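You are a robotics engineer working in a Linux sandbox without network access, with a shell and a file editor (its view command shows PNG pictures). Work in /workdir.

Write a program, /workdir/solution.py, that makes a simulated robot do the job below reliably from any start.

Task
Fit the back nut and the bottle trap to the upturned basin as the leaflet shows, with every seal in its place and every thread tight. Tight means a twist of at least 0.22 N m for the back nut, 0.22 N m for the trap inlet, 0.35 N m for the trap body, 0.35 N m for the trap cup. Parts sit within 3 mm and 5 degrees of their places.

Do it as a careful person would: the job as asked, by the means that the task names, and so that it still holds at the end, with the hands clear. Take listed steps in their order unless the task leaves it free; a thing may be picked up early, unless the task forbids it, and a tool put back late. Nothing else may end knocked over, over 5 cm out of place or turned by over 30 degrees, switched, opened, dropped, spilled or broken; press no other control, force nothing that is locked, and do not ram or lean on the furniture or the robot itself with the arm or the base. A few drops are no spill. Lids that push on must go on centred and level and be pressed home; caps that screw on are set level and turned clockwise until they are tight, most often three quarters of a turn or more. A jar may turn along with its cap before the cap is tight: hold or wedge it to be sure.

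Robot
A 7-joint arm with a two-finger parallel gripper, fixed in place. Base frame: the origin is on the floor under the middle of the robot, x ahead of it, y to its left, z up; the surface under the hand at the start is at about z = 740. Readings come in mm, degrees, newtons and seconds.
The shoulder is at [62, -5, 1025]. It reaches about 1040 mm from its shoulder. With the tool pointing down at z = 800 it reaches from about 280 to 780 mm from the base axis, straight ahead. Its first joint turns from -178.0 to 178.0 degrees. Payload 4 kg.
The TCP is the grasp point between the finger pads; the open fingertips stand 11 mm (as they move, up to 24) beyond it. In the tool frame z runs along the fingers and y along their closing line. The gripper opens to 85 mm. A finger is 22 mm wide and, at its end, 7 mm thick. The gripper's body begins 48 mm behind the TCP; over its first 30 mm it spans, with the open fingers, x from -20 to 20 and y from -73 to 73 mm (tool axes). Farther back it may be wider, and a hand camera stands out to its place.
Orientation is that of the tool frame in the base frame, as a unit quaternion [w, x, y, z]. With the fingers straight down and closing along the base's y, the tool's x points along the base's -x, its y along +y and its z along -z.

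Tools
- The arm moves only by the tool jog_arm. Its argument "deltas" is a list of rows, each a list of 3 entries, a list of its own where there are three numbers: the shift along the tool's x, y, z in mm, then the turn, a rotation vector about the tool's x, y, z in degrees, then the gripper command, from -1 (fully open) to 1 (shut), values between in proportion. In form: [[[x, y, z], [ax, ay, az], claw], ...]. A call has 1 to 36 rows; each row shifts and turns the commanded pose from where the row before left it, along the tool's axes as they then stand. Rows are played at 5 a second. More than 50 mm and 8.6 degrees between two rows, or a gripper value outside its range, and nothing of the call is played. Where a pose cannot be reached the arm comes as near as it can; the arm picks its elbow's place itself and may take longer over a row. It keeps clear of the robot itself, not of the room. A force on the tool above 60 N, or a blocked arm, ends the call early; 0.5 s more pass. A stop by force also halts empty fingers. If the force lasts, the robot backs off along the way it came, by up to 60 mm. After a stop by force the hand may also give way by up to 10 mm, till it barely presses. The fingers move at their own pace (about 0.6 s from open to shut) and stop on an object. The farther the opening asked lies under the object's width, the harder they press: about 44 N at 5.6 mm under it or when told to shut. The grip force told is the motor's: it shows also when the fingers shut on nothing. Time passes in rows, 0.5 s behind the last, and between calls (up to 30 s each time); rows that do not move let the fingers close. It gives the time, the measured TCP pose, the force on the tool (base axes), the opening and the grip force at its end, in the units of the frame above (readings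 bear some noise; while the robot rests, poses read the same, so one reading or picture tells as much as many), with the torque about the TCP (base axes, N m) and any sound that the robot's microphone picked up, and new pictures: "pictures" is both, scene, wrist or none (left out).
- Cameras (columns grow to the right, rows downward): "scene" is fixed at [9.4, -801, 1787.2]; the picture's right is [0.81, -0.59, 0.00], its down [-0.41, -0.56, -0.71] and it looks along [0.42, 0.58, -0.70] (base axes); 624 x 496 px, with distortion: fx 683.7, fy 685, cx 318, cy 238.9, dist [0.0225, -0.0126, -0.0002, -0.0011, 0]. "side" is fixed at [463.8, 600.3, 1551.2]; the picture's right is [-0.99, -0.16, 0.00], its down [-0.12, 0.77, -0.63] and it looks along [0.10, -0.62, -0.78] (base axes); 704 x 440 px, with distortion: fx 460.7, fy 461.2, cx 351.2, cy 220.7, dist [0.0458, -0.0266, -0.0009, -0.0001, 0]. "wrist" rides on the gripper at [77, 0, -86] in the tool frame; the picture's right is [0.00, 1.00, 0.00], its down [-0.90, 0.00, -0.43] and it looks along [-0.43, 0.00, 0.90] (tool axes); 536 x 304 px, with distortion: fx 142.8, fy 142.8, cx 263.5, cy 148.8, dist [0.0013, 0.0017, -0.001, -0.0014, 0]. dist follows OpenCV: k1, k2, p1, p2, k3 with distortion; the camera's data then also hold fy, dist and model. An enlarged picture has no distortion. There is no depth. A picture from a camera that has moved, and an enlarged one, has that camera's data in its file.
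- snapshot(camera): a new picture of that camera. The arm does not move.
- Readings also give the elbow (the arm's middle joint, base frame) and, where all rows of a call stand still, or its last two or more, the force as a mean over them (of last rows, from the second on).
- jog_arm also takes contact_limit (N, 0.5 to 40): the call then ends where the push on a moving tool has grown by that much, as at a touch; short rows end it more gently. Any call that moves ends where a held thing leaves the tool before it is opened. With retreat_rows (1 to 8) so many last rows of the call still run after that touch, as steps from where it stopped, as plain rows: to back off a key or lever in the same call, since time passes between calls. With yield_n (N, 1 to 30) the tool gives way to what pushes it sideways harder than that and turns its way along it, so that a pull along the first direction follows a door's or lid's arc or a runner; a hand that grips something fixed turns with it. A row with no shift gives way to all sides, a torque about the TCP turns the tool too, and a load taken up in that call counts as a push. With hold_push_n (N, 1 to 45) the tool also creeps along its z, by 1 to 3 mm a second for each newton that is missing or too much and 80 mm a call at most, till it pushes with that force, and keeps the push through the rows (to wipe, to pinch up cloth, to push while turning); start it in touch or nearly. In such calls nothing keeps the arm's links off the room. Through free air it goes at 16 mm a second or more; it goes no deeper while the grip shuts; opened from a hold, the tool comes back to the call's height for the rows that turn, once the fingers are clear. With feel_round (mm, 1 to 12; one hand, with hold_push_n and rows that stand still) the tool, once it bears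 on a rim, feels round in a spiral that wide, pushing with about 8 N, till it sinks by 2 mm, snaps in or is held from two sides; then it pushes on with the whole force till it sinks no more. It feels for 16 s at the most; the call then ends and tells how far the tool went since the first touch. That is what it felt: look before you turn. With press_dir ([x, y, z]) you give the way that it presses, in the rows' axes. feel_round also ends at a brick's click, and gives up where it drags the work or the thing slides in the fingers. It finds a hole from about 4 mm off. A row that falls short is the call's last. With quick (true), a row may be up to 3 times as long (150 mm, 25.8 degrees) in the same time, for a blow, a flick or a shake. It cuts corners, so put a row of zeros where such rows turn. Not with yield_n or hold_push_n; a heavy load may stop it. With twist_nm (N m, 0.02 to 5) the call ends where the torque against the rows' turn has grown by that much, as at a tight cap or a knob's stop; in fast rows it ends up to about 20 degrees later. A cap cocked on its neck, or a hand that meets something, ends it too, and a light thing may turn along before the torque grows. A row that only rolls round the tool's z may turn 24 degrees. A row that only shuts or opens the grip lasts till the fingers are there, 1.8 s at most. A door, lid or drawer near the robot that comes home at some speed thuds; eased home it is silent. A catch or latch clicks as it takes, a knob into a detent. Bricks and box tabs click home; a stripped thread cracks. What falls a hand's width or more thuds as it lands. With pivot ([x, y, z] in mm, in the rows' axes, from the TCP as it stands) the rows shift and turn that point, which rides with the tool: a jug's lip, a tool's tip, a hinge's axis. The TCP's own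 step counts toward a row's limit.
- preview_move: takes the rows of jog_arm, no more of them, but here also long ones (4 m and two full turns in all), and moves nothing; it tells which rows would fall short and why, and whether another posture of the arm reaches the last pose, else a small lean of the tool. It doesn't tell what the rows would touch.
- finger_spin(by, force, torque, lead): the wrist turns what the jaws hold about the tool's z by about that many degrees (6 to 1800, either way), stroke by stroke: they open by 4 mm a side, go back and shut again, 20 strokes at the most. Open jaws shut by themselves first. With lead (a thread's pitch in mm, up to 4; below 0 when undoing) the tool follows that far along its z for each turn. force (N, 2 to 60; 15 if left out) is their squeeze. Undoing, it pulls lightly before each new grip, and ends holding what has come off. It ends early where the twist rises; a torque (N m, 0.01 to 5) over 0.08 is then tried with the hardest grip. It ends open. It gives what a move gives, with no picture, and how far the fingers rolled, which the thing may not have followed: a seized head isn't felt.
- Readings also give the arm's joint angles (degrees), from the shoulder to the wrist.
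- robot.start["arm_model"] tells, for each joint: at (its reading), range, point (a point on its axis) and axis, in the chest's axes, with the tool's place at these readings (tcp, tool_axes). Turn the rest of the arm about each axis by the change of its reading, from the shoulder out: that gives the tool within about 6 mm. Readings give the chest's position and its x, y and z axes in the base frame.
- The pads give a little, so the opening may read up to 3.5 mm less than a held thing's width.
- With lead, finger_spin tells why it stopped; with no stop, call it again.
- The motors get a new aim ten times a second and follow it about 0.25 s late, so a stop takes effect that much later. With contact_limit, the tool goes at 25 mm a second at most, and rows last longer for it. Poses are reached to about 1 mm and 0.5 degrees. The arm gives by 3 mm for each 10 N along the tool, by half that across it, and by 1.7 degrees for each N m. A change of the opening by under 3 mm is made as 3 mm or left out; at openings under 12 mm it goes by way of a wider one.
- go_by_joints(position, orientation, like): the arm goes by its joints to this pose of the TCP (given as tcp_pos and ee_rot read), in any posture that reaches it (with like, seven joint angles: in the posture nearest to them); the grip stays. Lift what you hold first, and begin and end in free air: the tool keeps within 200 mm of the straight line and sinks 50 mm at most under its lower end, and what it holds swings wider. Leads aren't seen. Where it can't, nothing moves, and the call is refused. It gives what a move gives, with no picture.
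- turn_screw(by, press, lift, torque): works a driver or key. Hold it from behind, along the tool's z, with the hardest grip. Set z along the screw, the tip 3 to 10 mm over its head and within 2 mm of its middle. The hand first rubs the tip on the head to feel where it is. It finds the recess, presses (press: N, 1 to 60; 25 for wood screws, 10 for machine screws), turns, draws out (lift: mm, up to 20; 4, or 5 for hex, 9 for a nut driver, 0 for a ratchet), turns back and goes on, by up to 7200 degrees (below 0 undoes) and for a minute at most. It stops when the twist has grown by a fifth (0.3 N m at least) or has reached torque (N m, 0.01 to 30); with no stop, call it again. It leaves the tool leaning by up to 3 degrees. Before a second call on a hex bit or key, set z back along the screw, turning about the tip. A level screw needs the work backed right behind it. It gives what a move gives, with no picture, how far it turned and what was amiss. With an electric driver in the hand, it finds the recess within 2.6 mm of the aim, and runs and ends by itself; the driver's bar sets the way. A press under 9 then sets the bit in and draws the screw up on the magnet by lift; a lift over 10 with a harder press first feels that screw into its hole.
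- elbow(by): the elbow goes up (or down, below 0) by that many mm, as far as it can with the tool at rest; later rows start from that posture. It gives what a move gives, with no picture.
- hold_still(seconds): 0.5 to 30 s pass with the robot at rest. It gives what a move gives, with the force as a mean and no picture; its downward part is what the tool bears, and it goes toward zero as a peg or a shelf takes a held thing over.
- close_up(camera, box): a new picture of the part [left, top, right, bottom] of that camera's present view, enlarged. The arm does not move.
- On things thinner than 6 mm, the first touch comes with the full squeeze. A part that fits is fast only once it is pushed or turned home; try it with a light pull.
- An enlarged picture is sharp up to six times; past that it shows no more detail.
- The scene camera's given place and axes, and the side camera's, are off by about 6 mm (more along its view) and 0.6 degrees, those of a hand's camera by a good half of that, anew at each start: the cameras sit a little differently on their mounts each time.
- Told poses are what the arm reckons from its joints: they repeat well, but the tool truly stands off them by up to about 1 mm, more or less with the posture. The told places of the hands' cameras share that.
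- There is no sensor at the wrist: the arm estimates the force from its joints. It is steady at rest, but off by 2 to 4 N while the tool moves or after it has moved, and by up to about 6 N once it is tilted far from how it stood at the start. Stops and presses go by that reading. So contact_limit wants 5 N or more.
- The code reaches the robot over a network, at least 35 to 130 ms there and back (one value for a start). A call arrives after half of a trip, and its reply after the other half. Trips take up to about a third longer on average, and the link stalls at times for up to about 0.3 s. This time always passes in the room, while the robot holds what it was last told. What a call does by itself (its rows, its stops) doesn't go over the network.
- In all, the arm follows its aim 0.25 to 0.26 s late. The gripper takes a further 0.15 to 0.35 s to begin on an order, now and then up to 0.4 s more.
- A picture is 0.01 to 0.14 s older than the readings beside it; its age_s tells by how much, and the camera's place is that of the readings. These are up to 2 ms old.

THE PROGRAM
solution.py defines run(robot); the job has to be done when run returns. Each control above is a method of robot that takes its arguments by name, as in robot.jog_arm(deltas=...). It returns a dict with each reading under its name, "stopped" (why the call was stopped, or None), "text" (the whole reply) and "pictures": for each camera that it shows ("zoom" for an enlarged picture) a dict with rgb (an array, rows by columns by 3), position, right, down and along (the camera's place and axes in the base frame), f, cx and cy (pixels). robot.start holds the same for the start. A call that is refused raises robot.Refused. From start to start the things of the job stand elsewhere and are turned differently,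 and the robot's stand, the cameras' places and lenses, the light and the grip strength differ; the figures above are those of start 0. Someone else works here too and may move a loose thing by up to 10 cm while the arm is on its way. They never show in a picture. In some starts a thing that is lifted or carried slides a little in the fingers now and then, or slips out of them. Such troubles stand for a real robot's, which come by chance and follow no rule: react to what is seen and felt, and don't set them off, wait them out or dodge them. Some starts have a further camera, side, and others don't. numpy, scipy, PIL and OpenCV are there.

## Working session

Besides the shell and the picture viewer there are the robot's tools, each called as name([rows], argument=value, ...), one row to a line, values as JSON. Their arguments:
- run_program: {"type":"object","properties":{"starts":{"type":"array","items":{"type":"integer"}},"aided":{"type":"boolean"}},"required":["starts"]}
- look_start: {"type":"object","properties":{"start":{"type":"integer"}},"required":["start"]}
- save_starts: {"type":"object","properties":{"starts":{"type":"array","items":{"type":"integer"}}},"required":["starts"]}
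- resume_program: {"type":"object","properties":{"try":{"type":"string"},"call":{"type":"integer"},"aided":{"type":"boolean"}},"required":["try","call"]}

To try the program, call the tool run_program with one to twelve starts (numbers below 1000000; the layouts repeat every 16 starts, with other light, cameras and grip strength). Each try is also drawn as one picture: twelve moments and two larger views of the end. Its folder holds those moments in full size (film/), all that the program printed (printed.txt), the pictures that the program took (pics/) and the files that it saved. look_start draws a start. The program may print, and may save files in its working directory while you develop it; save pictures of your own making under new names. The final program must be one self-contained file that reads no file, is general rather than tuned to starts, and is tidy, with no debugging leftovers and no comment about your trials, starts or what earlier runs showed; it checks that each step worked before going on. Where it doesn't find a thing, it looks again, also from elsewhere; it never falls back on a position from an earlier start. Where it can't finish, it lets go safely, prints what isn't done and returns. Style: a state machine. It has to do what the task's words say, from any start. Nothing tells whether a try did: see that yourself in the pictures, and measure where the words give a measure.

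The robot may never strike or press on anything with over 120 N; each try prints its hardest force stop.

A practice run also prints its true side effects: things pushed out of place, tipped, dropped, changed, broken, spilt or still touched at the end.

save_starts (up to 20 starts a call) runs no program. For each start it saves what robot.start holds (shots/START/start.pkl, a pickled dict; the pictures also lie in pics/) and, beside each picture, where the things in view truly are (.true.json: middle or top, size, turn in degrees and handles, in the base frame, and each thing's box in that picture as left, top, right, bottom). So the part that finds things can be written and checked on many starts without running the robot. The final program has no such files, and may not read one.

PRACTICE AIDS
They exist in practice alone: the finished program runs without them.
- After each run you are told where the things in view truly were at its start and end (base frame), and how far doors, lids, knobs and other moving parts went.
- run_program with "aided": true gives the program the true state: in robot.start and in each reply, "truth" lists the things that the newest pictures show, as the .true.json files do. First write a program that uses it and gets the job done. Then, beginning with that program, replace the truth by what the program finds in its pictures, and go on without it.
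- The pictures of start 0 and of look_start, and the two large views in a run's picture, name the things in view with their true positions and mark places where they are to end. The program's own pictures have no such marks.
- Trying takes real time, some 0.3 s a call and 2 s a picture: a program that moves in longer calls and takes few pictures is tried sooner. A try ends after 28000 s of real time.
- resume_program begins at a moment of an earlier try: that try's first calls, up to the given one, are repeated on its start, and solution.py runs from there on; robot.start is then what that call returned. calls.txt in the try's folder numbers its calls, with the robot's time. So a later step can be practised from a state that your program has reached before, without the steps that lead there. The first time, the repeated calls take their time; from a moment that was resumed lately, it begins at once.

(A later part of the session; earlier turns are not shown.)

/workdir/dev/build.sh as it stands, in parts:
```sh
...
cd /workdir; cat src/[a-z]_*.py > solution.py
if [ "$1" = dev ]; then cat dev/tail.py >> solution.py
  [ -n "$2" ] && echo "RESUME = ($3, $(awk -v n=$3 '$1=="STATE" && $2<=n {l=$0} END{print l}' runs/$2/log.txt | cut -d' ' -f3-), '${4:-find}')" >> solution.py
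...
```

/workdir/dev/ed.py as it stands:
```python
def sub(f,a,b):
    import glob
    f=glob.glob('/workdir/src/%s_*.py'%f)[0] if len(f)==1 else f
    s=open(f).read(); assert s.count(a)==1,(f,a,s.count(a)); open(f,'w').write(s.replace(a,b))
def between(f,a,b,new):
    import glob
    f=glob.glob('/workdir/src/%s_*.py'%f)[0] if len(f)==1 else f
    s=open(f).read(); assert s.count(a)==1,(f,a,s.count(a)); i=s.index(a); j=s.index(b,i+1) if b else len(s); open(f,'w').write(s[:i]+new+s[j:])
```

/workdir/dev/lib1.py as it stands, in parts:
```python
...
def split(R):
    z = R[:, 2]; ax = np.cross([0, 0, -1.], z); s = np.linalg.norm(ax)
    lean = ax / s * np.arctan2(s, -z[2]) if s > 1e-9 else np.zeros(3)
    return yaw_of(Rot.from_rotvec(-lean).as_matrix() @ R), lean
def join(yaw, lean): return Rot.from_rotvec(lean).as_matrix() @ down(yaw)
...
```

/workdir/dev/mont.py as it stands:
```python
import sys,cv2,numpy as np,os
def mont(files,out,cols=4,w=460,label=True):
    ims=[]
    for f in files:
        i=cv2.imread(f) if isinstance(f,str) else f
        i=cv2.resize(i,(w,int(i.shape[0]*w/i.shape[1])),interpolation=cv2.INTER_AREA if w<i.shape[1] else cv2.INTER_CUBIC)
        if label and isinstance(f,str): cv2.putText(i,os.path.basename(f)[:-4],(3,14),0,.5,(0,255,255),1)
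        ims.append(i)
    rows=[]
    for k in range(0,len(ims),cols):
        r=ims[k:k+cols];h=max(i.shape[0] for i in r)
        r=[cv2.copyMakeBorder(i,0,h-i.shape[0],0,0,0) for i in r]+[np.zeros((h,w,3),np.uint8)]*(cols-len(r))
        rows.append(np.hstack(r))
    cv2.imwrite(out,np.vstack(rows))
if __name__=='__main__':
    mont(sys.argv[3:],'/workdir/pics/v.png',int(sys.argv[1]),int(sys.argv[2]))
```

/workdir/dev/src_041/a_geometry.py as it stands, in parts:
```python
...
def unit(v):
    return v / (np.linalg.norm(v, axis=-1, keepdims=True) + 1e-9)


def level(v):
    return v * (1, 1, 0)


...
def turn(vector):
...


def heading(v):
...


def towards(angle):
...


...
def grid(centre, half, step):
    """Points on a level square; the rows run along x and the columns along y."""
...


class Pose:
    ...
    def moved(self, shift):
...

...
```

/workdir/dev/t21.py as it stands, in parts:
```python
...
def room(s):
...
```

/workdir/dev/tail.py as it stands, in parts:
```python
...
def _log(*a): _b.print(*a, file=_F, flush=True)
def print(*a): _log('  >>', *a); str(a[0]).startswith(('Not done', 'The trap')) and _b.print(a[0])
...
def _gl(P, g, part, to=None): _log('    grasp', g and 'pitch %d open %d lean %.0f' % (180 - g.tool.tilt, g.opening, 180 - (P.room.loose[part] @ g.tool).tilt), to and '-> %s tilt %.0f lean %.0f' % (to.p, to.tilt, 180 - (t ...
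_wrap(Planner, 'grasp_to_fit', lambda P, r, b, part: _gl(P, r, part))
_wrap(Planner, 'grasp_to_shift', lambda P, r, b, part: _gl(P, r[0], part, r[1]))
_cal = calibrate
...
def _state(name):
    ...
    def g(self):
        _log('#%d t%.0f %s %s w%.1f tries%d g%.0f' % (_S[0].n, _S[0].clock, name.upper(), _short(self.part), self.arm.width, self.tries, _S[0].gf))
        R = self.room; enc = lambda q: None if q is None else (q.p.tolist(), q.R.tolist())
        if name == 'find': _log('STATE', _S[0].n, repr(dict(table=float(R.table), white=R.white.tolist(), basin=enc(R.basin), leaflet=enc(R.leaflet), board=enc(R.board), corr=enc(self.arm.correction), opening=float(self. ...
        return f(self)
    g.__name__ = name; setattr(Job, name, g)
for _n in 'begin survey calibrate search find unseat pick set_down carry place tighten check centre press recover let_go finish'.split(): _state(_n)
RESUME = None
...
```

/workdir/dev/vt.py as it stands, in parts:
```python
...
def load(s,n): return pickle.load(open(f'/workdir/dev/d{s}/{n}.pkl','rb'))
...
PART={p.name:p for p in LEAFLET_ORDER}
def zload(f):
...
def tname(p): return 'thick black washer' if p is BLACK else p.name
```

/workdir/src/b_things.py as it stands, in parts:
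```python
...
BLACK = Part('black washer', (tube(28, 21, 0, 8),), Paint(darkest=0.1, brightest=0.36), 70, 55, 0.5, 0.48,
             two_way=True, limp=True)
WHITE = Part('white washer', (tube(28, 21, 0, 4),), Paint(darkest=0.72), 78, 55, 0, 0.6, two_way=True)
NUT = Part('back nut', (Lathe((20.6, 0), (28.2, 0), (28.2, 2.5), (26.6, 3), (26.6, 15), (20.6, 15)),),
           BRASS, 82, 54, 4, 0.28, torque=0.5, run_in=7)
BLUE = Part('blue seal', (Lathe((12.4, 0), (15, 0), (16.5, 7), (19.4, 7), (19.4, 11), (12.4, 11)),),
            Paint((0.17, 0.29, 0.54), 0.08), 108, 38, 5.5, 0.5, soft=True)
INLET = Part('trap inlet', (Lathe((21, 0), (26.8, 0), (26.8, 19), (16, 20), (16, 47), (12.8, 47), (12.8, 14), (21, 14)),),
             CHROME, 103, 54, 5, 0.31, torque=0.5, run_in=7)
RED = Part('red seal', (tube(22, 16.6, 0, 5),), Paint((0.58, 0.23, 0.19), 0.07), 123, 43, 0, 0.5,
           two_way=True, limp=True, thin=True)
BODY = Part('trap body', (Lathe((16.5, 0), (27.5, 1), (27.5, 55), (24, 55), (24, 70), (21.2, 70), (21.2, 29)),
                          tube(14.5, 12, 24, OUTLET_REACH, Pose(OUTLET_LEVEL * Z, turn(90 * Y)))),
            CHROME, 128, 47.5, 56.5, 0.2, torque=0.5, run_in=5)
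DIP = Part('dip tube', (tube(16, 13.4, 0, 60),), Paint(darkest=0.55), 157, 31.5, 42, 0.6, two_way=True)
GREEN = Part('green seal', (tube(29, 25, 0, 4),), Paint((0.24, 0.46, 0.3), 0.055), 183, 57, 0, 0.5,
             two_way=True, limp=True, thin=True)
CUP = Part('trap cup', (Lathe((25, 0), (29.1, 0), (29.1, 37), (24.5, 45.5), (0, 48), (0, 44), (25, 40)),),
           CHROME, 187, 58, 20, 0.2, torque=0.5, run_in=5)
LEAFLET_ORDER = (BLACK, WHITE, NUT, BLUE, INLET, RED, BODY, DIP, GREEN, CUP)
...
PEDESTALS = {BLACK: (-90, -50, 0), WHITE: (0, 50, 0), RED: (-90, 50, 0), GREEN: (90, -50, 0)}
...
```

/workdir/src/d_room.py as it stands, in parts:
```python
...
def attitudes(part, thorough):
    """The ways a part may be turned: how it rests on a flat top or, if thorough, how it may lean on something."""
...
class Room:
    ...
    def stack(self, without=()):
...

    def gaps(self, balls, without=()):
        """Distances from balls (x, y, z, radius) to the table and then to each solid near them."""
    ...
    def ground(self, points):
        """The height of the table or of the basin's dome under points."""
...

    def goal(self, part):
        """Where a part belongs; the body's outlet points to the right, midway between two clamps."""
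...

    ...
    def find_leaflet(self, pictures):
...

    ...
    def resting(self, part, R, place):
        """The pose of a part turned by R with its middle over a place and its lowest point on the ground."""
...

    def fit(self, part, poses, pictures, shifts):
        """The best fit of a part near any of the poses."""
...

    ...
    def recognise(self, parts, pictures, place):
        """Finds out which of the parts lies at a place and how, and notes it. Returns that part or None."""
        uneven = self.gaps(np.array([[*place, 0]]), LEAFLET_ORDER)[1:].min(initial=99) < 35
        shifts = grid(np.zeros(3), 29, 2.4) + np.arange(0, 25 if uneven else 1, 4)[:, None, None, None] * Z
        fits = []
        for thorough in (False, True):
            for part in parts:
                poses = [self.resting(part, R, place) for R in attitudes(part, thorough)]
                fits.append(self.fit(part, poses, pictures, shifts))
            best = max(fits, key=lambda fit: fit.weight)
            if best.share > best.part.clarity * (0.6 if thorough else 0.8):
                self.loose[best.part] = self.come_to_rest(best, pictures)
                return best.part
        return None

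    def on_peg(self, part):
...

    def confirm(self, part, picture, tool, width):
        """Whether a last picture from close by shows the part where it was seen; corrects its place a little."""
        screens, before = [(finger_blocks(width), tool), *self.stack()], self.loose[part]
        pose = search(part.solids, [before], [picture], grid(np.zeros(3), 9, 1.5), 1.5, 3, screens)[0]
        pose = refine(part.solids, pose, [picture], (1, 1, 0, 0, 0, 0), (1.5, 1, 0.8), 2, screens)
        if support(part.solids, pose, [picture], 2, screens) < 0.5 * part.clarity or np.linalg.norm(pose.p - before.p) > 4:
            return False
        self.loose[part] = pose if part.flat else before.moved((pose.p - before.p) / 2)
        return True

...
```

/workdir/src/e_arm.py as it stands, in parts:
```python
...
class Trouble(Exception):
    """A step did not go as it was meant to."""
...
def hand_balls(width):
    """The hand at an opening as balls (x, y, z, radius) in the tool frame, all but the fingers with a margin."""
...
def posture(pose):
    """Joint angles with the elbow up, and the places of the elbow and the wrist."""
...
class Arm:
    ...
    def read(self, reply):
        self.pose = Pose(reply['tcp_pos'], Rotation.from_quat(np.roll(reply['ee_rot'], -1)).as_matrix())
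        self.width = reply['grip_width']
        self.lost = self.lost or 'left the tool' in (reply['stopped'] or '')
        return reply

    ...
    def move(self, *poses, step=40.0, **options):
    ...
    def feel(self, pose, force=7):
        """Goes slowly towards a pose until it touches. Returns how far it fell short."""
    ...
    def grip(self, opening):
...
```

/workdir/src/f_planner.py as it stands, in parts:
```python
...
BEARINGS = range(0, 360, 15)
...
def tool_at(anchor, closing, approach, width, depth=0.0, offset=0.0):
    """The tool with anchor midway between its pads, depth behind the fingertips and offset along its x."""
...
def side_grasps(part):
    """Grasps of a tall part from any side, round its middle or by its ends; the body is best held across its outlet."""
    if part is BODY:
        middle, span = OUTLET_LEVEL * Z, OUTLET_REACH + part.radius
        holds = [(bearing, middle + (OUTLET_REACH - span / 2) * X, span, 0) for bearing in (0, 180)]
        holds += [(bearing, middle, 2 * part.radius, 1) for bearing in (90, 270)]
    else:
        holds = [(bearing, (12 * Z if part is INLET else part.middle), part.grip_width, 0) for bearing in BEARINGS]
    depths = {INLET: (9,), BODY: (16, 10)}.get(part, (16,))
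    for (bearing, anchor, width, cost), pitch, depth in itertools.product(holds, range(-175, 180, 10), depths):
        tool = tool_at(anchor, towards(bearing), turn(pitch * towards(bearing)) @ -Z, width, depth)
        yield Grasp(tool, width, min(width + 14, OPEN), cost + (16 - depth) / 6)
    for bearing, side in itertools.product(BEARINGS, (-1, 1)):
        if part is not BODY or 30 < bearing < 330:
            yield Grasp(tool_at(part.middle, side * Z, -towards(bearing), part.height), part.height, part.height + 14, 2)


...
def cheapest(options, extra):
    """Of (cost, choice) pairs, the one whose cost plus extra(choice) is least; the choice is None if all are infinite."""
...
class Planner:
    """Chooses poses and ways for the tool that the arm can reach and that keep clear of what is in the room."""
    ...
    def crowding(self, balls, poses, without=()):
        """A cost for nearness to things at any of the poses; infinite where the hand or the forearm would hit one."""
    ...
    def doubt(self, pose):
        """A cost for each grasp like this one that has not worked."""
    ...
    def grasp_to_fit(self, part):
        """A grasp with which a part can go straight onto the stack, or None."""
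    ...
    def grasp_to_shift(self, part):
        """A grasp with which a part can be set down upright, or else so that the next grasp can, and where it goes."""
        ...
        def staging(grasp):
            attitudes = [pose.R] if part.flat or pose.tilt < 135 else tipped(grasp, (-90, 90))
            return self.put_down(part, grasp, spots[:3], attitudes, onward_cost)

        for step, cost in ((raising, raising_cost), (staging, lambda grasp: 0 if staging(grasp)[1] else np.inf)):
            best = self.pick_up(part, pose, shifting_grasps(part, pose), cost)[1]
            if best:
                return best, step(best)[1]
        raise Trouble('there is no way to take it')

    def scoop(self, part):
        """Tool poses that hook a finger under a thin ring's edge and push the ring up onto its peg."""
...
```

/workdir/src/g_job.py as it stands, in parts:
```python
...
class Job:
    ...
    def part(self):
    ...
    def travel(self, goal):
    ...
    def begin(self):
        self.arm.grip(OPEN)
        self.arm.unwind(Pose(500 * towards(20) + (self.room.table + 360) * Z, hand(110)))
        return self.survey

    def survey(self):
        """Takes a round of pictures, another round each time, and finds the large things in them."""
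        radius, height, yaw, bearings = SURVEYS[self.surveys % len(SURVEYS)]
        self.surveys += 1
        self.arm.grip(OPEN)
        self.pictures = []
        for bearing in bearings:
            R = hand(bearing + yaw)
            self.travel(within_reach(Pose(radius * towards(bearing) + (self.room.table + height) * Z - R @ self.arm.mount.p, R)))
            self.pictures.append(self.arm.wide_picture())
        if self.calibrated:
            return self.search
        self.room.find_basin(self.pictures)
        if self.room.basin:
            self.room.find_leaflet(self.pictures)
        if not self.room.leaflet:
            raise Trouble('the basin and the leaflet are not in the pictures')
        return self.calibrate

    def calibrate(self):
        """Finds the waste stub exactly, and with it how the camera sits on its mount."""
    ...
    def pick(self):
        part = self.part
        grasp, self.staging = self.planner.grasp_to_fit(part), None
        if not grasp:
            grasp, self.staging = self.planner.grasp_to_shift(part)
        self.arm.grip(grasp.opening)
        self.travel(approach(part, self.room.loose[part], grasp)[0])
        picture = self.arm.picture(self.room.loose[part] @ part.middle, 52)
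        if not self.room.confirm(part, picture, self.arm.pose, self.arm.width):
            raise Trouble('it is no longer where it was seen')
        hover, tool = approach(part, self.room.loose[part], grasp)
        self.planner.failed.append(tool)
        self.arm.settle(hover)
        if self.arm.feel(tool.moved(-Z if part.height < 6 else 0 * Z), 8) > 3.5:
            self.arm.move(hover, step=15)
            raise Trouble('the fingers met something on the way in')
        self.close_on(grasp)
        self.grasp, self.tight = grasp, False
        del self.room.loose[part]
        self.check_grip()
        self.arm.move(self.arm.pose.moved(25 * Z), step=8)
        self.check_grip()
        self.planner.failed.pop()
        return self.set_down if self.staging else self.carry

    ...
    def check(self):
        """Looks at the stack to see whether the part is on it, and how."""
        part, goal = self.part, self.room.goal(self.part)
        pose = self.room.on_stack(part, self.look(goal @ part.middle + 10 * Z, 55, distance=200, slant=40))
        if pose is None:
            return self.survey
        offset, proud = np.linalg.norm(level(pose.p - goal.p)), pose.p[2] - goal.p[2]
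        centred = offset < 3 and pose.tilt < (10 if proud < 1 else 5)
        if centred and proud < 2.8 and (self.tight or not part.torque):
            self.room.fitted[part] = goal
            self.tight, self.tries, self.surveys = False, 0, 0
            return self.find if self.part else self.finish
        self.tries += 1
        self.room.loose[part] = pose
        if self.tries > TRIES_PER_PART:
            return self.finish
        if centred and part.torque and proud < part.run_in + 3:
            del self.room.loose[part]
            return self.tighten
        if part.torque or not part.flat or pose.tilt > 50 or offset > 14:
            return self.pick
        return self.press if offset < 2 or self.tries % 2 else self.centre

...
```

```bash
cd /workdir; awk '/PLACE blue/{p=1} /SURVEY inlet/{n++} n>1{p=0} p' runs/052_start39/log.txt | grep -v "^STATE" | cut -c1-140 | head -70; grep -v "^STATE" runs/052_start39/log.txt | grep -A30 "z109" | cut -c1-200 | head -48
```

```text
#401 t874 PLACE blue w22.8 tries2 g0
    feel left [ 0.3  0.  -4.2]
#409 t884 CHECK blue w54.0 tries2 g0
    z047 on_stack [-1.9 -5.7  4.9] 0.52 err[-0.7  0.6 -0.5] tilt23/23
#416 t894 PRESS blue w85.2 tries3 g0
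    feel left [-0.   3.8 -6.5]
#423 t908 CHECK blue w16.8 tries3 g0
    z048 on_stack [-1.5 -5.7  5. ] 0.53 err[-0.4 -0.6 -0.3] tilt21/21
#430 t918 CENTRE blue w85.2 tries4 g0
    feel left [-0.4 -0.6  0.4]
#441 t938 CHECK blue w48.8 tries4 g0
    z049 on_stack [-0.9 -5.1  5.2] 0.49 err[ 0.2  0.  -0.2] tilt22/22
#448 t946 PRESS blue w84.8 tries5 g0
    feel left [ 0.2  3.5 -6.4]
#455 t960 CHECK blue w16.8 tries5 g0
    z050 on_stack [-1.2 -5.2  5.1] 0.55 err[-0.1 -0.2 -0.2] tilt20/20
#462 t969 CENTRE blue w85.2 tries6 g0
    feel left [-0.3 -0.2  0.6]
#472 t987 CHECK blue w48.8 tries6 g0
    z051 on_stack [-1.2 -5.4  5. ] 0.54 err[-0.3 -0.3 -0.4] tilt21/21
#479 t998 PRESS blue w85.2 tries7 g0
    feel left [ 0.7  3.3 -6.4]
#486 t1013 CHECK blue w17.2 tries7 g0
    z052 on_stack [-0.1 -4.2  4.8] 0.55 err[-0.4  0.5 -0.4] tilt16/16
#493 t1023 CENTRE blue w84.8 tries8 g0
    feel left [-0.3 -0.3  0.7]
#504 t1043 CHECK blue w48.8 tries8 g0
    z053 on_stack [-0.4 -5.5  4.8] 0.54 err[-0.7 -0.2 -0.6] tilt23/23
#511 t1054 PRESS blue w85.2 tries9 g0
    feel left [ 0.5  0.7 -6.5]
#518 t1069 CHECK blue w16.5 tries9 g0
    z054 on_stack [ 0.2  0.6 -0. ] 0.57 err[-0.2 -0.2  0. ] tilt0/0
#525 t1079 FIND inlet w85.2 tries0 g0
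    z055 recognise inlet [ 459.5 -273.4  739.5] 0.32 err[-0.5  0.6  0. ] tilt0/0
#531 t1091 PICK inlet w85.2 tries0 g0
    grasp pitch 0 open 70 lean 0 
    z056 confirm True [-0.1 -0.1  0. ] 0.31 err[-0.6  0.5  0. ] tilt0/0
    feel left [ 0.  -0.3  0.2]
     ! jog_arm  ['heard: thud']
  >> : : DROP at [ 538.6 -210.4  883.2]
  >> trap inlet: carry: dropped
#543 t1128 RECOVER inlet w0.0 tries1 g16
#543 t1128 LET_GO inlet w0.0 tries1 g16
#545 t1131 CHECK inlet w70.0 tries1 g0
    z057 on_stack None -1.00 err[267.6 235.2 103. ] tilt0/180
#552 t1140 SURVEY inlet w85.2 tries1 g0
#562 t1162 SEARCH inlet w85.2 tries1 g0
    z058 board [612.8  97.9 739.5]
    z059 recognise inlet [ 349.8 -385.   786.5] 0.28 err[-0.2  0.   0. ] tilt180/180
#568 t1177 FIND inlet w85.2 tries1 g0
    z060 recognise inlet [ 349.4 -385.2  786.5] 0.28 err[-0.6 -0.2  0. ] tilt180/180
#574 t1204 PICK inlet w85.2 tries1 g0
    grasp None 
    grasp pitch 154 open 68 lean 25 -> [ 401.  -366.4  766.3] tilt 90 lean 65
    z061 confirm True [ 0.3  0.1 -0. ] 0.21 err[-0.3 -0.1  0. ] tilt180/180
    feel left [ 0.6 -0.5  2. ]
#583 t1239 SET_DOWN inlet w52.8 tries1 g25
    feel left [-0.1  0.4 -3.8]
#590 t1250 FIND inlet w68.5 tries2 g0
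    z062 recognise - [ 417.6 -349.8  766.3] None None
    z109 recognise inlet [ 399.7 -367.5  766.4] 0.18 err[-0.7  0.1 -0.6] tilt90/90
#917 t2896 FIND inlet w85.2 tries14 g0
    z110 recognise inlet [ 399.5 -367.6  766.3] 0.21 err[-0.8  0.1 -0.7] tilt90/90
#923 t2932 PICK inlet w85.2 tries14 g0
    grasp None 
    grasp pitch 45 open 68 lean 45 -> [ 417.6 -349.8  740. ] tilt 0 lean 45
    z111 confirm True [-0.3  0.1  0. ] 0.26 err[-1.2  0.2 -0.7] tilt90/90
    feel left [0.8 0.3 0.3]
#931 t2979 SET_DOWN inlet w52.5 tries14 g24
    feel left [-0.2 -0.3 -5.9]
#938 t2990 FIND inlet w68.0 tries15 g0
    z112 recognise inlet [ 418.3 -348.3  739.5] 0.32 err[-0.7  0.7  0. ] tilt0/0
#945 t3000 PICK inlet w85.2 tries15 g0
    grasp pitch 0 open 70 lean 0 
    z113 confirm True [-0. -0.  0.] 0.31 err[-0.7  0.7  0. ] tilt0/0
    feel left [-0.5 -0.1  0.5]
#954 t3034 CARRY inlet w54.0 tries15 g25
    z114 in_hand [-0.8  0.1 -0. ] [0. 0. 0.] 0.40 err[-1.2  0.3 -0.8] tilt0/0 exp err[-0.4  0.4 -0.8] tilt0/0
#959 t3040 PLACE inlet w54.0 tries15 g0
    feel left [ 0.1  0.1 -2.3]
#965 t3047 TIGHTEN inlet w70.5 tries15 g0
     ! finger_spin  ['fingers rolled: 920.0']
     ! finger_spin  ['fingers rolled: 199.0', 'stopped: the twist at the wrist rose to the torque asked for']
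#974 t3155 CHECK inlet w68.5 tries15 g0
     ! jog_arm  ['out of reach, approached as far as the arm can: row 8 (row 8: joint 6, 7 at its end (1 is at the shoulder); sh']
  >> trap inlet: check: the arm fell short
#976 t3159 RECOVER inlet w85.2 tries16 g0
#976 t3159 LET_GO inlet w85.2 tries16 g0
     ! jog_arm  ['out of reach, approached as far as the arm can: row 3 (row 3: joint 6, 7 at its end (1 is at the shoulder); sh']
#977 t3160 CHECK inlet w85.2 tries16 g0
     ! jog_arm  ['out of reach, approached as far as the arm can: row 2 (row 2: joint 6, 7 at its end (1 is at the shoulder); sh']
```

```bash
cd /workdir; r=runs/052_start39; python3 dev/mont.py 1 1300 $r/z062*.jpg $r/z110*.jpg $r/z047*.jpg $r/z053*.jpg; sed -n '960,980p' $r/calls.txt | cut -c1-200; tail -5 $r/printed.txt | cut -c1-300; grep -A3 "#974" $r/log.txt | cut -c1-600; ls $r | grep -v "^z"
```

```text
960 3041.0 s jog_arm
961 3041.8 s jog_arm
962 3042.6 s jog_arm
963 3043.4 s jog_arm
964 3045.9 s jog_arm
965 3047.1 s jog_arm
966 3048.3 s jog_arm
967 3049.1 s jog_arm
968 3049.9 s jog_arm
969 3050.7 s jog_arm
970 3051.4 s jog_arm
971 3115.9 s finger_spin
972 3152.7 s finger_spin
973 3153.5 s jog_arm
974 3154.9 s jog_arm
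975 3156.1 s jog_arm
976 3158.8 s jog_arm
977 3160.0 s jog_arm
978 3161.2 s jog_arm
979 3162.2 s jog_arm
980 3163.3 s jog_arm
Not done: trap inlet, red seal, trap body, dip tube, green seal, trap cup
calls 992 clock 3176 cpu 4100
#974 t3155 CHECK inlet w68.5 tries15 g0
     ! jog_arm  ['out of reach, approached as far as the arm can: row 8 (row 8: joint 6, 7 at its end (1 is at the shoulder); sh']
  >> trap inlet: check: the arm fell short
#976 t3159 RECOVER inlet w85.2 tries16 g0
calls.txt
film
film.png
log.txt
pics
printed.txt
solution.py
```

View /workdir/pics/v.png

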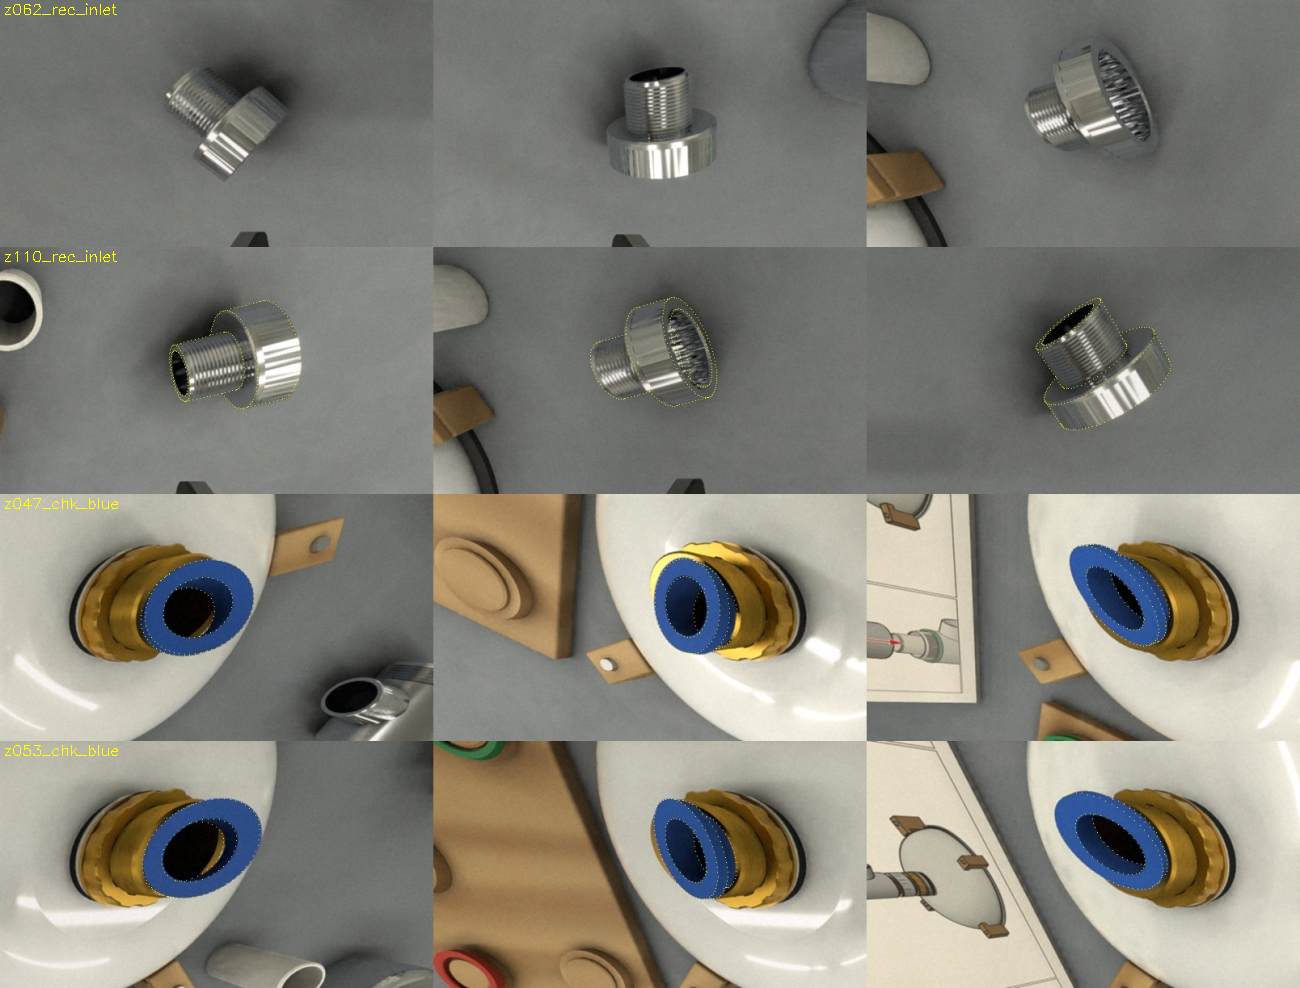

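```bash
cd /workdir; r=runs/052_start39; ls $r/film; python3 dev/mont.py 3 460 $r/film/$(ls $r/film | tail -1) runs/052_start45/film/$(ls runs/052_start45/film | tail -1) runs/052_start45/z026*.jpg; cp pics/v.png pics/v2.png;  python3 dev/mont.py 1 1300 runs/052_start45/z025*.jpg runs/052_start45/z015*.jpg; python3 - <<'E'
import pickle,glob,numpy as np
exec(open('/workdir/dev/vt.py').read())
for f in sorted(glob.glob('/workdir/runs/052_start39/z11*.pkl')):
    d,r,p=zload(f); print(f[-20:],d['tool'].p,posture(d['tool'])[0])
print(pickle.load(open('/workdir/shots/0/start.pkl','rb')).keys())
E
grep -v "^STATE" runs/052_start45/log.txt | grep -A8 "z025" | cut -c1-160;  grep -v "^STATE" runs/052_start45/log.txt | grep "z01[5-9]\|z02[0-4]" | cut -c1-160
```

```text
00_0s.png
01_80s.png
02_122s.png
03_245s.png
04_418s.png
05_731s.png
06_1004s.png
07_1389s.png
08_1732s.png
09_2206s.png
10_2618s.png
11_3176s.png
9/z110_rec_inlet.pkl [ 339.3 -237.4  874.9] [-40.15  21.5    0.   116.09   0.37  42.35  39.88]
9/z111_con_inlet.pkl [ 447.1 -320.5  818.9] [ -17.03   55.63    0.     80.02   40.43   74.18 -140.1 ]
9/z112_rec_inlet.pkl [ 339.3 -237.1  873.1] [-40.32  21.62   0.   116.36   0.02  41.85  40.42]
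9/z113_con_inlet.pkl [ 418.7 -348.2  823.7] [-44.2   40.05   0.    92.82  -0.11  47.37  44.39]
/z114_hand_inlet.pkl [ 617.6 -149.6  896.2] [-14.97  43.26   0.    70.31   0.09  66.29  15.05]
dict_keys(['stopped', 'text', 'clock', 'tcp_pos', 'ee_rot', 'contact_force', 'moment', 'grip_width', 'grip_force', 'joint angles', 'elbow', 'chest position', 'chest axes', 'pictures', 'arm_model'])
    z025 recognise black [566.4   5.7 763.3] 0.34 err[-1.  -0.3  0.5] tilt57/123
#197 t450 PICK black w85.1 tries3 g0
    grasp pitch 24 open 19 lean 33 
    z026 confirm True [-0. -0.  0.] 0.40 err[-1.  -0.3  0.5] tilt57/123
    feel left [-0.2 -1.8 -2.1]
  >> black washer: pick: the fingers do not hold it
#205 t474 RECOVER black w2.0 tries4 g16
#205 t474 LET_GO black w2.0 tries4 g16
#207 t477 FIND black w20.1 tries4 g0
    z015 board [569.  135.6 740.5]
    z016 recognise - [654.  584.  755.5] None None
    z017 recognise - [562.  576.  755.5] None None
    z018 recognise - [690.  532.  755.5] None None
    z019 recognise - [686.   16.  778.5] None None
    z020 recognise - [698.  576.  755.5] None None
    z021 on_stack None -1.00 err[ 101.6 -108.5   49.5] tilt0/123
    z022 board [569.9 135.2 740.5]
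    z023 recognise - [506.  576.  755.5] None None
    z024 recognise black [566.4   5.9 763.4] 0.37 err[-1.  -0.1  0.6] tilt57/123
```

View /workdir/pics/v2.png

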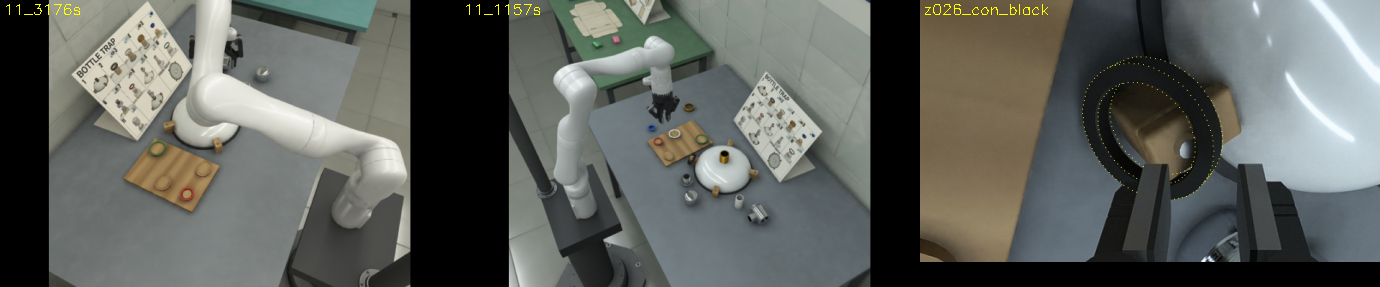

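View /workdir/pics/v.png

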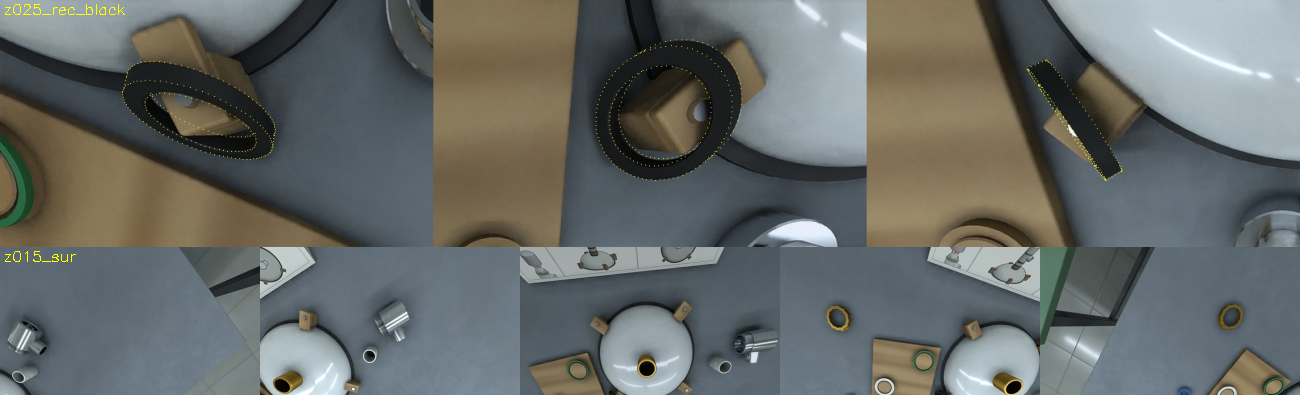

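```bash
cd /workdir; cat > dev/t32.py <<'E'
exec(open('/workdir/dev/vt.py').read())
# failed recognitions where the sought part truly was near the place
for f in sorted(glob.glob('/workdir/runs/%s*/z*rec_*.pkl'%sys.argv[1])):
    d,r,pics=zload(f)
    if d['part'] is not None: continue
    P=PART[d['parts'][0]]; t=d['truth'].get(tname(P))
    if t is None: continue
    e=np.linalg.norm((np.array(t['centre'])-d['place'])[:2])
    print(f[14:-4].replace('052_start',''),d['place'][:2].round(),'true',t['centre'],t['tilt'],'<<<<' if e<45 else '') if e<150 else 0
E
python3 dev/t32.py 052; grep -h "recognise tube" runs/052*/log.txt | grep "tilt9\|tilt8" | cut -c1-100 | awk 'NR%9==1'; cat dev/t29.py
```

```text
32/z026_rec_nut [671.  45.] true [596.0, 148.0, 747.0] 0 
32/z057_rec_body [ 621. -243.] true [700.0, -350.0, 775.0] 180 
33/z020_rec_black [650.   0.] true [537.0, 87.0, 744.0] 180 
33/z072_rec_red [564.  95.] true [617.0, 96.0, 742.0] 0 
39/z014_rec_black [570. -49.] true [531.0, 8.0, 755.0] 155 
39/z019_rec_black [654. -44.] true [531.0, 8.0, 755.0] 155 
39/z062_rec_inlet [ 418. -350.] true [417.0, -351.0, 767.0] 90 <<<<
39/z067_rec_inlet [ 438. -388.] true [417.0, -351.0, 767.0] 90 <<<<
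39/z071_rec_inlet [ 414. -352.] true [417.0, -351.0, 767.0] 90 <<<<
39/z078_rec_inlet [ 406. -360.] true [417.0, -351.0, 767.0] 90 <<<<
39/z092_rec_inlet [ 414. -352.] true [417.0, -351.0, 767.0] 90 <<<<
39/z099_rec_inlet [ 406. -360.] true [417.0, -351.0, 767.0] 90 <<<<
45/z019_rec_black [686.  16.] true [566.0, 9.0, 765.0] 123 
    z072 recognise tube [ 405.7 -223.8  755.7] 0.43 err[-0.6 -0.6 -0.3] tilt90/90
    z081 recognise tube [ 405.6 -223.7  755.6] 0.36 err[-0.7 -0.5 -0.4] tilt90/90
    z090 recognise tube [ 405.4 -223.8  755.7] 0.36 err[-0.9 -0.6 -0.3] tilt90/90
    z118 recognise tube [ 277.1 -429.   755.5] 0.42 err[-1.7  0.2 -0.5] tilt90/90
    z127 recognise tube [ 319.6 -386.4  755.5] 0.42 err[-1.6  0.4 -0.5] tilt90/90
exec(open('/workdir/dev/vt.py').read())
class A: pass
def chain(r,a,part):
    pl=Planner(r,a); o=''; t0=time.time()
    for k in range(4):
        q=r.loose[part]; g=pl.grasp_to_fit(part)
        if g: o+=' fit'; break
        try: g,to=pl.grasp_to_shift(part)
        except Trouble: o+=' NOWAY'; break
        o+=' [w%d l%d -> t%d l%d z%d]'%(g.width,180-(q@g.tool).tilt,to.tilt,180-(to@g.tool).tilt,(to@part.skin)[:,2].min()-r.table)
        r.loose[part]=r.resting(part,np.eye(3),to@part.middle) if part.flat and to.tilt<60 else to
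    return o+' %.0fs'%(time.time()-t0)
if __name__=='__main__':
  for z in ('042','049','051','053','058','060','062'):
    d,r,P=zload(glob.glob('/workdir/runs/037_start0/z%s*.pkl'%z)[0]); a=A(); a.pose=d['tool']
    print(z,chain(r,a,BODY),flush=True)
  for part,R in ((BODY,turn(180*X)),(CUP,turn(180*X)),(CUP,turn(90*X)),(INLET,turn(180*X)),(INLET,turn(90*Y)),(DIP,turn(90*Y)),(NUT,turn(180*X)),(BLUE,turn(180*X)),(BLACK,np.eye(3))):
    d,r,P=zload(glob.glob('/workdir/runs/037_start0/z042*.pkl')[0]); r.loose.pop(BODY); r.fitted={p:r.goal(p) for p in LEAFLET_ORDER[:LEAFLET_ORDER.index(part)]}
    r.loose[part]=r.resting(part,R,np.array([640,-330,740.])); print(part.name,r.loose[part].tilt.round(),chain(r,a,part),flush=True)
```

```bash
cd /workdir; cat > dev/t33.py <<'E'
exec(open('/workdir/dev/vt.py').read())
from multiprocessing import Pool
def one(f):
    d,r,pics=zload(f)
    if d['part'] is not None: return
    place=d['place']; self=r; parts=[PART[n] for n in d['parts']][:2]
    uneven = self.gaps(np.array([[*place, 0]]), LEAFLET_ORDER)[1:].min(initial=99) < 35
    shifts = grid(np.zeros(3), 29, 2.4) + np.arange(0, 25 if uneven else 1, 4)[:, None, None, None] * Z
    fits=[self.fit(p,[self.resting(p,R,place) for R in attitudes(p,False)],pics,shifts) for p in parts]
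    if parts[0].flat: fits.append(self.fit(parts[0],[self.resting(parts[0],R,place) for R in attitudes(parts[0],True)],pics,shifts))
    return f[23:-4]+' '+' '.join('%.2f'%x.share for x in fits)
fs=sorted(glob.glob('/workdir/runs/052*/z*rec_*.pkl')); fs=[f for f in fs if not('start39' in f and f[-18:-14]>'z075')]
print('; '.join(x for x in Pool(2).map(one,fs,1) if x))
E
time OMP_NUM_THREADS=1 timeout 560 python3 dev/t33.py
```

```text
32/z026_rec_nut 0.00 0.00; 32/z057_rec_body 0.04 0.01; 33/z016_rec_black 0.03 0.04; 33/z017_rec_black 0.03 0.05; 33/z018_rec_black 0.00 0.00; 33/z019_rec_black 0.01 0.04; 33/z020_rec_black 0.00 0.00; 33/z072_rec_red 0.00 0.00; 33/z096_rec_tube 0.03 0.02; 33/z101_rec_tube 0.04 0.05; 33/z103_rec_tube 0.05 0.04; 33/z104_rec_tube 0.06 0.04; 33/z105_rec_tube 0.04 0.06; 33/z106_rec_tube 0.04 0.05; 33/z107_rec_tube 0.05 0.06; 33/z110_rec_tube 0.04 0.06; 33/z111_rec_tube 0.06 0.04; 39/z014_rec_black 0.04 0.00; 39/z016_rec_black 0.02 0.04; 39/z017_rec_black 0.00 0.04; 39/z018_rec_black 0.00 0.00; 39/z019_rec_black 0.00 0.00; 39/z020_rec_black 0.00 0.04; 39/z062_rec_inlet 0.17 0.03; 39/z064_rec_inlet 0.03 0.04; 39/z065_rec_inlet 0.03 0.04; 39/z066_rec_inlet 0.04 0.04; 39/z067_rec_inlet 0.07 0.04; 39/z068_rec_inlet 0.02 0.04; 39/z071_rec_inlet 0.18 0.04; 39/z072_rec_inlet 0.05 0.05; 39/z073_rec_inlet 0.04 0.04; 39/z074_rec_inlet 0.03 0.04; 39/z075_rec_inlet 0.03 0.05; 45/z016_rec_black 0.03 0.03; 45/z017_rec_black 0.04 0.04; 45/z018_rec_black 0.00 0.05; 45/z019_rec_black 0.00 0.05; 45/z020_rec_black 0.04 0.06; 45/z023_rec_black 0.03 0.05
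real	3m33.567s
user	6m59.946s
sys	0m0.718s
```

```bash
cd /workdir; cat > /tmp/p3.py <<'E'
exec(open('/workdir/dev/ed.py').read())
sub('d',"if best.share > best.part.clarity * (0.6 if thorough else 0.8):","if best.share > max(best.part.clarity * (0.4 if thorough else 0.8), 0.12):")
sub('f',"depths = {INLET: (9,), BODY: (16, 10)}.get(part, (16,))","depths = {BODY: (16, 10), CUP: (16,)}.get(part, (9,))")
sub('d',"""    def confirm(self, part""","""    def threaded(self, part):
        \"\"\"Whether a loose part sits round a peg of the board or on the stack.\"\"\"
        pegs = [self.basin.p] + ([self.board @ place for place in PEDESTALS.values()] if self.board else [])
        return np.linalg.norm(level(pegs - self.loose[part] @ part.middle), axis=1).min() < part.radius

    def confirm(self, part""")
sub('f',"""        raise Trouble('there is no way to take it')
""","""        return None, None

    def nudge(self, part):
        \"\"\"Tool poses that push a part with the shut fingers to where it has more room and is better within reach.\"\"\"
        points = self.room.loose[part] @ part.skin
        outward, top = unit(level(points[0])), points[:, 2].max()
        options = []
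        for bearing in BEARINGS:
            ahead = towards(bearing)
            rooms = [self.room.gaps(np.c_[points + push * ahead, 0 * points[:, 0]], [part])[1:].min(initial=25) for push in (20, 45)]
            gain = np.minimum(rooms, 25).sum() / 8 - abs(np.linalg.norm(level(points.mean(0)) + 45 * ahead) - 580) / 30
            for height, lean, side in itertools.product(np.arange(points[:, 2].min() + 1, top - 2, 7), (0, 25, 50), (-1, 1)):
                met = points[points[:, 2] > height + 1]
                start = level(met.mean(0)) + (((met - met.mean(0)) @ ahead).min() - 16) * ahead + height * Z
                approach = turn(lean * np.cross(outward, Z)) @ -Z
                tool = tool_at(start + lean / 7 * Z, side * unit(ahead - ahead @ approach * approach), approach, 0)
                poses = [tool.moved((top + 15 - height) * Z), tool, tool.moved(55 * ahead)]
                options.append((sum(map(strain, poses)) / 3 + self.doubt(tool) + (height - top) / 20 - gain + 50, poses))
        balls = hand_balls(0)
        return cheapest(options, lambda poses: self.crowding(balls, poses[:2]) + self.crowding(balls, poses[2:], [part]))[1]
""")
sub('g',"""            return self.survey
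        return self.unseat if self.part.thin and self.room.on_peg(self.part) else self.pick
""","""            return self.survey
        self.surveys = 0
        stubborn = len(self.planner.failed) % 4 == 3
        if self.part.limp and self.room.on_peg(self.part) and (self.part.thin or stubborn):
            return self.unseat
        return self.nudge if stubborn and not self.room.threaded(self.part) else self.pick

    def nudge(self):
        \"\"\"Pushes a part that cannot be taken where it lies a little way aside.\"\"\"
        poses = None if self.room.threaded(self.part) else self.planner.nudge(self.part)
        if not poses:
            raise Trouble('there is no way to take it')
        self.planner.failed.append(poses[1])
        self.arm.grip(0)
        self.travel(poses[0])
        if self.arm.feel(poses[1]) < 5:
            self.arm.feel(poses[2], 10)
        self.room.loose[self.part] = self.room.loose[self.part].moved(0.7 * level(self.arm.pose.p - poses[1].p))
        self.arm.move(self.arm.pose.moved(poses[0].p - poses[1].p), step=15)
        self.tries += 1
        return self.find
""")
sub('g',"""self.planner.grasp_to_shift(part)
""","""self.planner.grasp_to_shift(part)
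        if not grasp:
            return self.nudge
""")
sub('g',"""            self.tight, self.tries, self.surveys = False, 0, 0
""","""            self.tight, self.tries, self.surveys, self.planner.failed = False, 0, 0, []
""")
sub('g',"""        self.room.find_leaflet(self.pictures)
        return self.search
""","""        self.room.find_leaflet(self.pictures)
        return self.search
""")
sub('g',"if part.torque or not part.flat or pose.tilt > 50 or offset > 14:","if part.torque or not part.flat or pose.tilt > 50 or offset > (3 if part.soft else 14):")
sub('e',"        self.width = reply['grip_width']\n","        self.width, self.joints = reply['grip_width'], np.array(reply['joint angles'])\n")
sub('dev/tail.py',"""        R = self.room; enc = lambda q: None if q is None else (q.p.tolist()""","""        dj = self.arm.joints - posture(self.arm.pose)[0]
        if np.abs(dj).max() > 20: _log('    joints', self.arm.joints.round(), 'off', dj.round())
        R = self.room; enc = lambda q: None if q is None else (q.p.tolist()""")
sub('dev/tail.py',"find unseat pick","find nudge unseat pick")
sub('dev/tail.py',"_gl(P, r[0], part, r[1]))","_gl(P, r[0], part, r[1]))")
E
python3 /tmp/p3.py
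cat > dev/t34.py <<'E'
exec(open('/workdir/dev/vt.py').read())
from multiprocessing import Pool
class A: pass
def chain(r,a,part):
    pl=Planner(r,a); o=''; t0=time.time()
    for k in range(7):
        q=r.loose[part]; g=pl.grasp_to_fit(part)
        if g: o+='fit'; break
        g,to=pl.grasp_to_shift(part)
        if not g:
            p=pl.nudge(part)
            if not p: o+='NOWAY'; break
            pl.failed.append(p[1]); o+='N%d '%heading(p[2].p-p[1].p); r.loose[part]=q.moved((p[2].p-p[1].p)*.8); continue
        o+='t%d '%to.tilt
        r.loose[part]=r.resting(part,np.eye(3),to@part.middle) if part.flat and to.tilt<60 else to
    return o+' %.0fs'%(time.time()-t0)
cases=[(BODY,180),(BODY,90),(CUP,180),(CUP,90),(INLET,180),(INLET,90),(DIP,90),(DIP,0),(NUT,180),(BLUE,180),(BLACK,0),(WHITE,0),(RED,0),(GREEN,0)]
def one(k):
    rng=np.random.default_rng(k); part,t=cases[k%len(cases)]
    d,r,P=zload(glob.glob('/workdir/runs/043_start%d/z012*.pkl'%rng.choice([5,6,8,11,14,15]))[0]); a=A(); a.pose=d['tool']
    r.fitted={p:r.goal(p) for p in LEAFLET_ORDER[:LEAFLET_ORDER.index(part)]}; r.loose={p:q for p,q in r.loose.items() if p not in r.fitted and p is not part}
    while 1:
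        c=np.array([rng.uniform(290,900),rng.uniform(-550,450),740]); R=turn(rng.uniform(0,360)*Z)@turn(t*X); q=r.resting(part,R,c); pts=q@part.skin
        g=r.gaps(np.c_[pts,0*pts[:,0]])[1:].min(initial=99)
        if r.ground(c)==r.table and g>0 and (g<6 or k%3==0): break
    r.loose[part]=q
    return '%s%d @%d,%d g%d: %s'%(part.name.split()[-1 if part.name[:4] in('trap','back','dip ') else 0],t,c[0],c[1],g,chain(r,a,part))
if __name__=='__main__':
  for x in Pool(2).imap(one,range(int(sys.argv[1]),int(sys.argv[2]))): print(x,end=' | ',flush=True)
E
OMP_NUM_THREADS=1 timeout 570 python3 dev/t34.py 0 42
```

```text
body180 @454,-509 g99: t89 t0 fit 3s | body90 @406,252 g4: t0 fit 0s | cup180 @848,369 g1: t90 t0 fit 19s | cup90 @434,251 g30: t0 fit 1s | inlet180 @477,257 g4: t90 t0 fit 4s | inlet90 @322,-166 g4: t89 t0 fit 20s | tube90 @499,-180 g99: t0 fit 1s | tube0 @550,328 g5: fit 0s | nut180 @892,-231 g0: NOWAY 1s | blue180 @464,53 g99: t65 fit 1s | black0 @842,-323 g0: NOWAY 1s | white0 @459,-466 g5: fit 0s | red0 @503,-319 g30: fit 0s | green0 @856,358 g0: NOWAY 1s | body180 @761,-63 g1: N90 N134 t89 t0 fit 4s | body90 @638,-403 g30: t0 fit 0s | cup180 @704,31 g4: t90 t0 fit 4s | cup90 @761,-155 g1: t89 t0 fit 16s | inlet180 @727,-269 g35: t90 t0 fit 2s | inlet90 @479,168 g5: t0 fit 1s | tube90 @772,-150 g0: t89 t0 fit 16s | tube0 @674,430 g64: fit 0s | nut180 @848,-160 g0: NOWAY 1s | blue180 @579,276 g0: t65 fit 1s | black0 @342,192 g99: fit 0s | white0 @415,122 g0: fit 0s | red0 @860,127 g0: N-59 NOWAY 3s | green0 @481,-428 g99: fit 0s | body180 @490,268 g4: t89 t0 fit 2s | body90 @866,323 g1: t89 t0 fit 4s | cup180 @551,-457 g99: t90 t0 fit 3s | cup90 @511,-302 g2: t89 t0 fit 20s | inlet180 @854,-77 g2: t89 t0 fit 4s | inlet90 @649,-190 g99: t0 fit 1s | tube90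 @699,77 g1: t89 t0 fit 25s | tube0 @676,-14 g3: fit 0s | nut180 @532,343 g5: t65 fit 1s | blue180 @478,-43 g3: t65 fit 1s | black0 @894,-221 g0: NOWAY 1s | white0 @618,-414 g99: fit 0s | red0 @482,-219 g2: fit 0s | green0 @551,44 g3: fit 0s | 
```

```bash
cd /workdir; cat > /tmp/p4.py <<'E'
exec(open('/workdir/dev/ed.py').read())
between('f',"    def nudge(self, part):","    def scoop(",'''    def nudge(self, part):
        """Tool poses that push a part with the shut fingers, from behind or from within, to where it has more room."""
        points = self.room.loose[part] @ part.skin
        middle, heights = level(points.mean(0)), points[:, 2]
        options = []
        for ahead in map(towards, BEARINGS):
            rooms = [self.room.gaps(np.c_[points + push * ahead, 0 * heights], [part])[1:].min(initial=25) for push in (20, 45)]
            cost = (50 - sum(rooms)) / 8 + abs(np.linalg.norm(middle + 45 * ahead) - 580) / 30
            for height, lean, side in itertools.product(np.arange(heights.min(), heights.max() - 2, 7), (0, 25, 40, 55), (-1, 1)):
                approach = turn(lean * np.cross(unit(middle), Z)) @ -Z
                closing = side * unit(ahead - ahead @ approach * approach)
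                behind = ((points[heights > height] - middle) @ ahead).min() - 16
                for start in (behind, 0) if part.flat else (behind,):
                    tool = tool_at(middle + start * ahead + (height + 1 + lean / 12) * Z, closing, approach, 0)
                    poses = [tool.moved((heights.max() + 15 - height) * Z), tool, tool.moved(55 * ahead)]
                    options.append((cost + sum(map(strain, poses)) / 3 + self.doubt(tool) + (height - heights.min()) / 20, poses))
        balls = hand_balls(0)
        return cheapest(options, lambda poses: self.crowding(balls, poses[:2]) + self.crowding(balls, poses[2:], [part]))[1]

''')
E
python3 /tmp/p4.py; cat > /tmp/t.py <<'E'
exec(open('/workdir/dev/t34.py').read().split("if __name__")[0])
for k in (8,10,13,22,26,38): print(one(k))
E
python3 /tmp/t.py
```

```text
nut180 @892,-231 g0: NOWAY 1s
black0 @842,-323 g0: NOWAY 2s
green0 @856,358 g0: NOWAY 1s
nut180 @848,-160 g0: NOWAY 2s
red0 @860,127 g0: NOWAY 2s
black0 @894,-221 g0: N165 fit 2s
```

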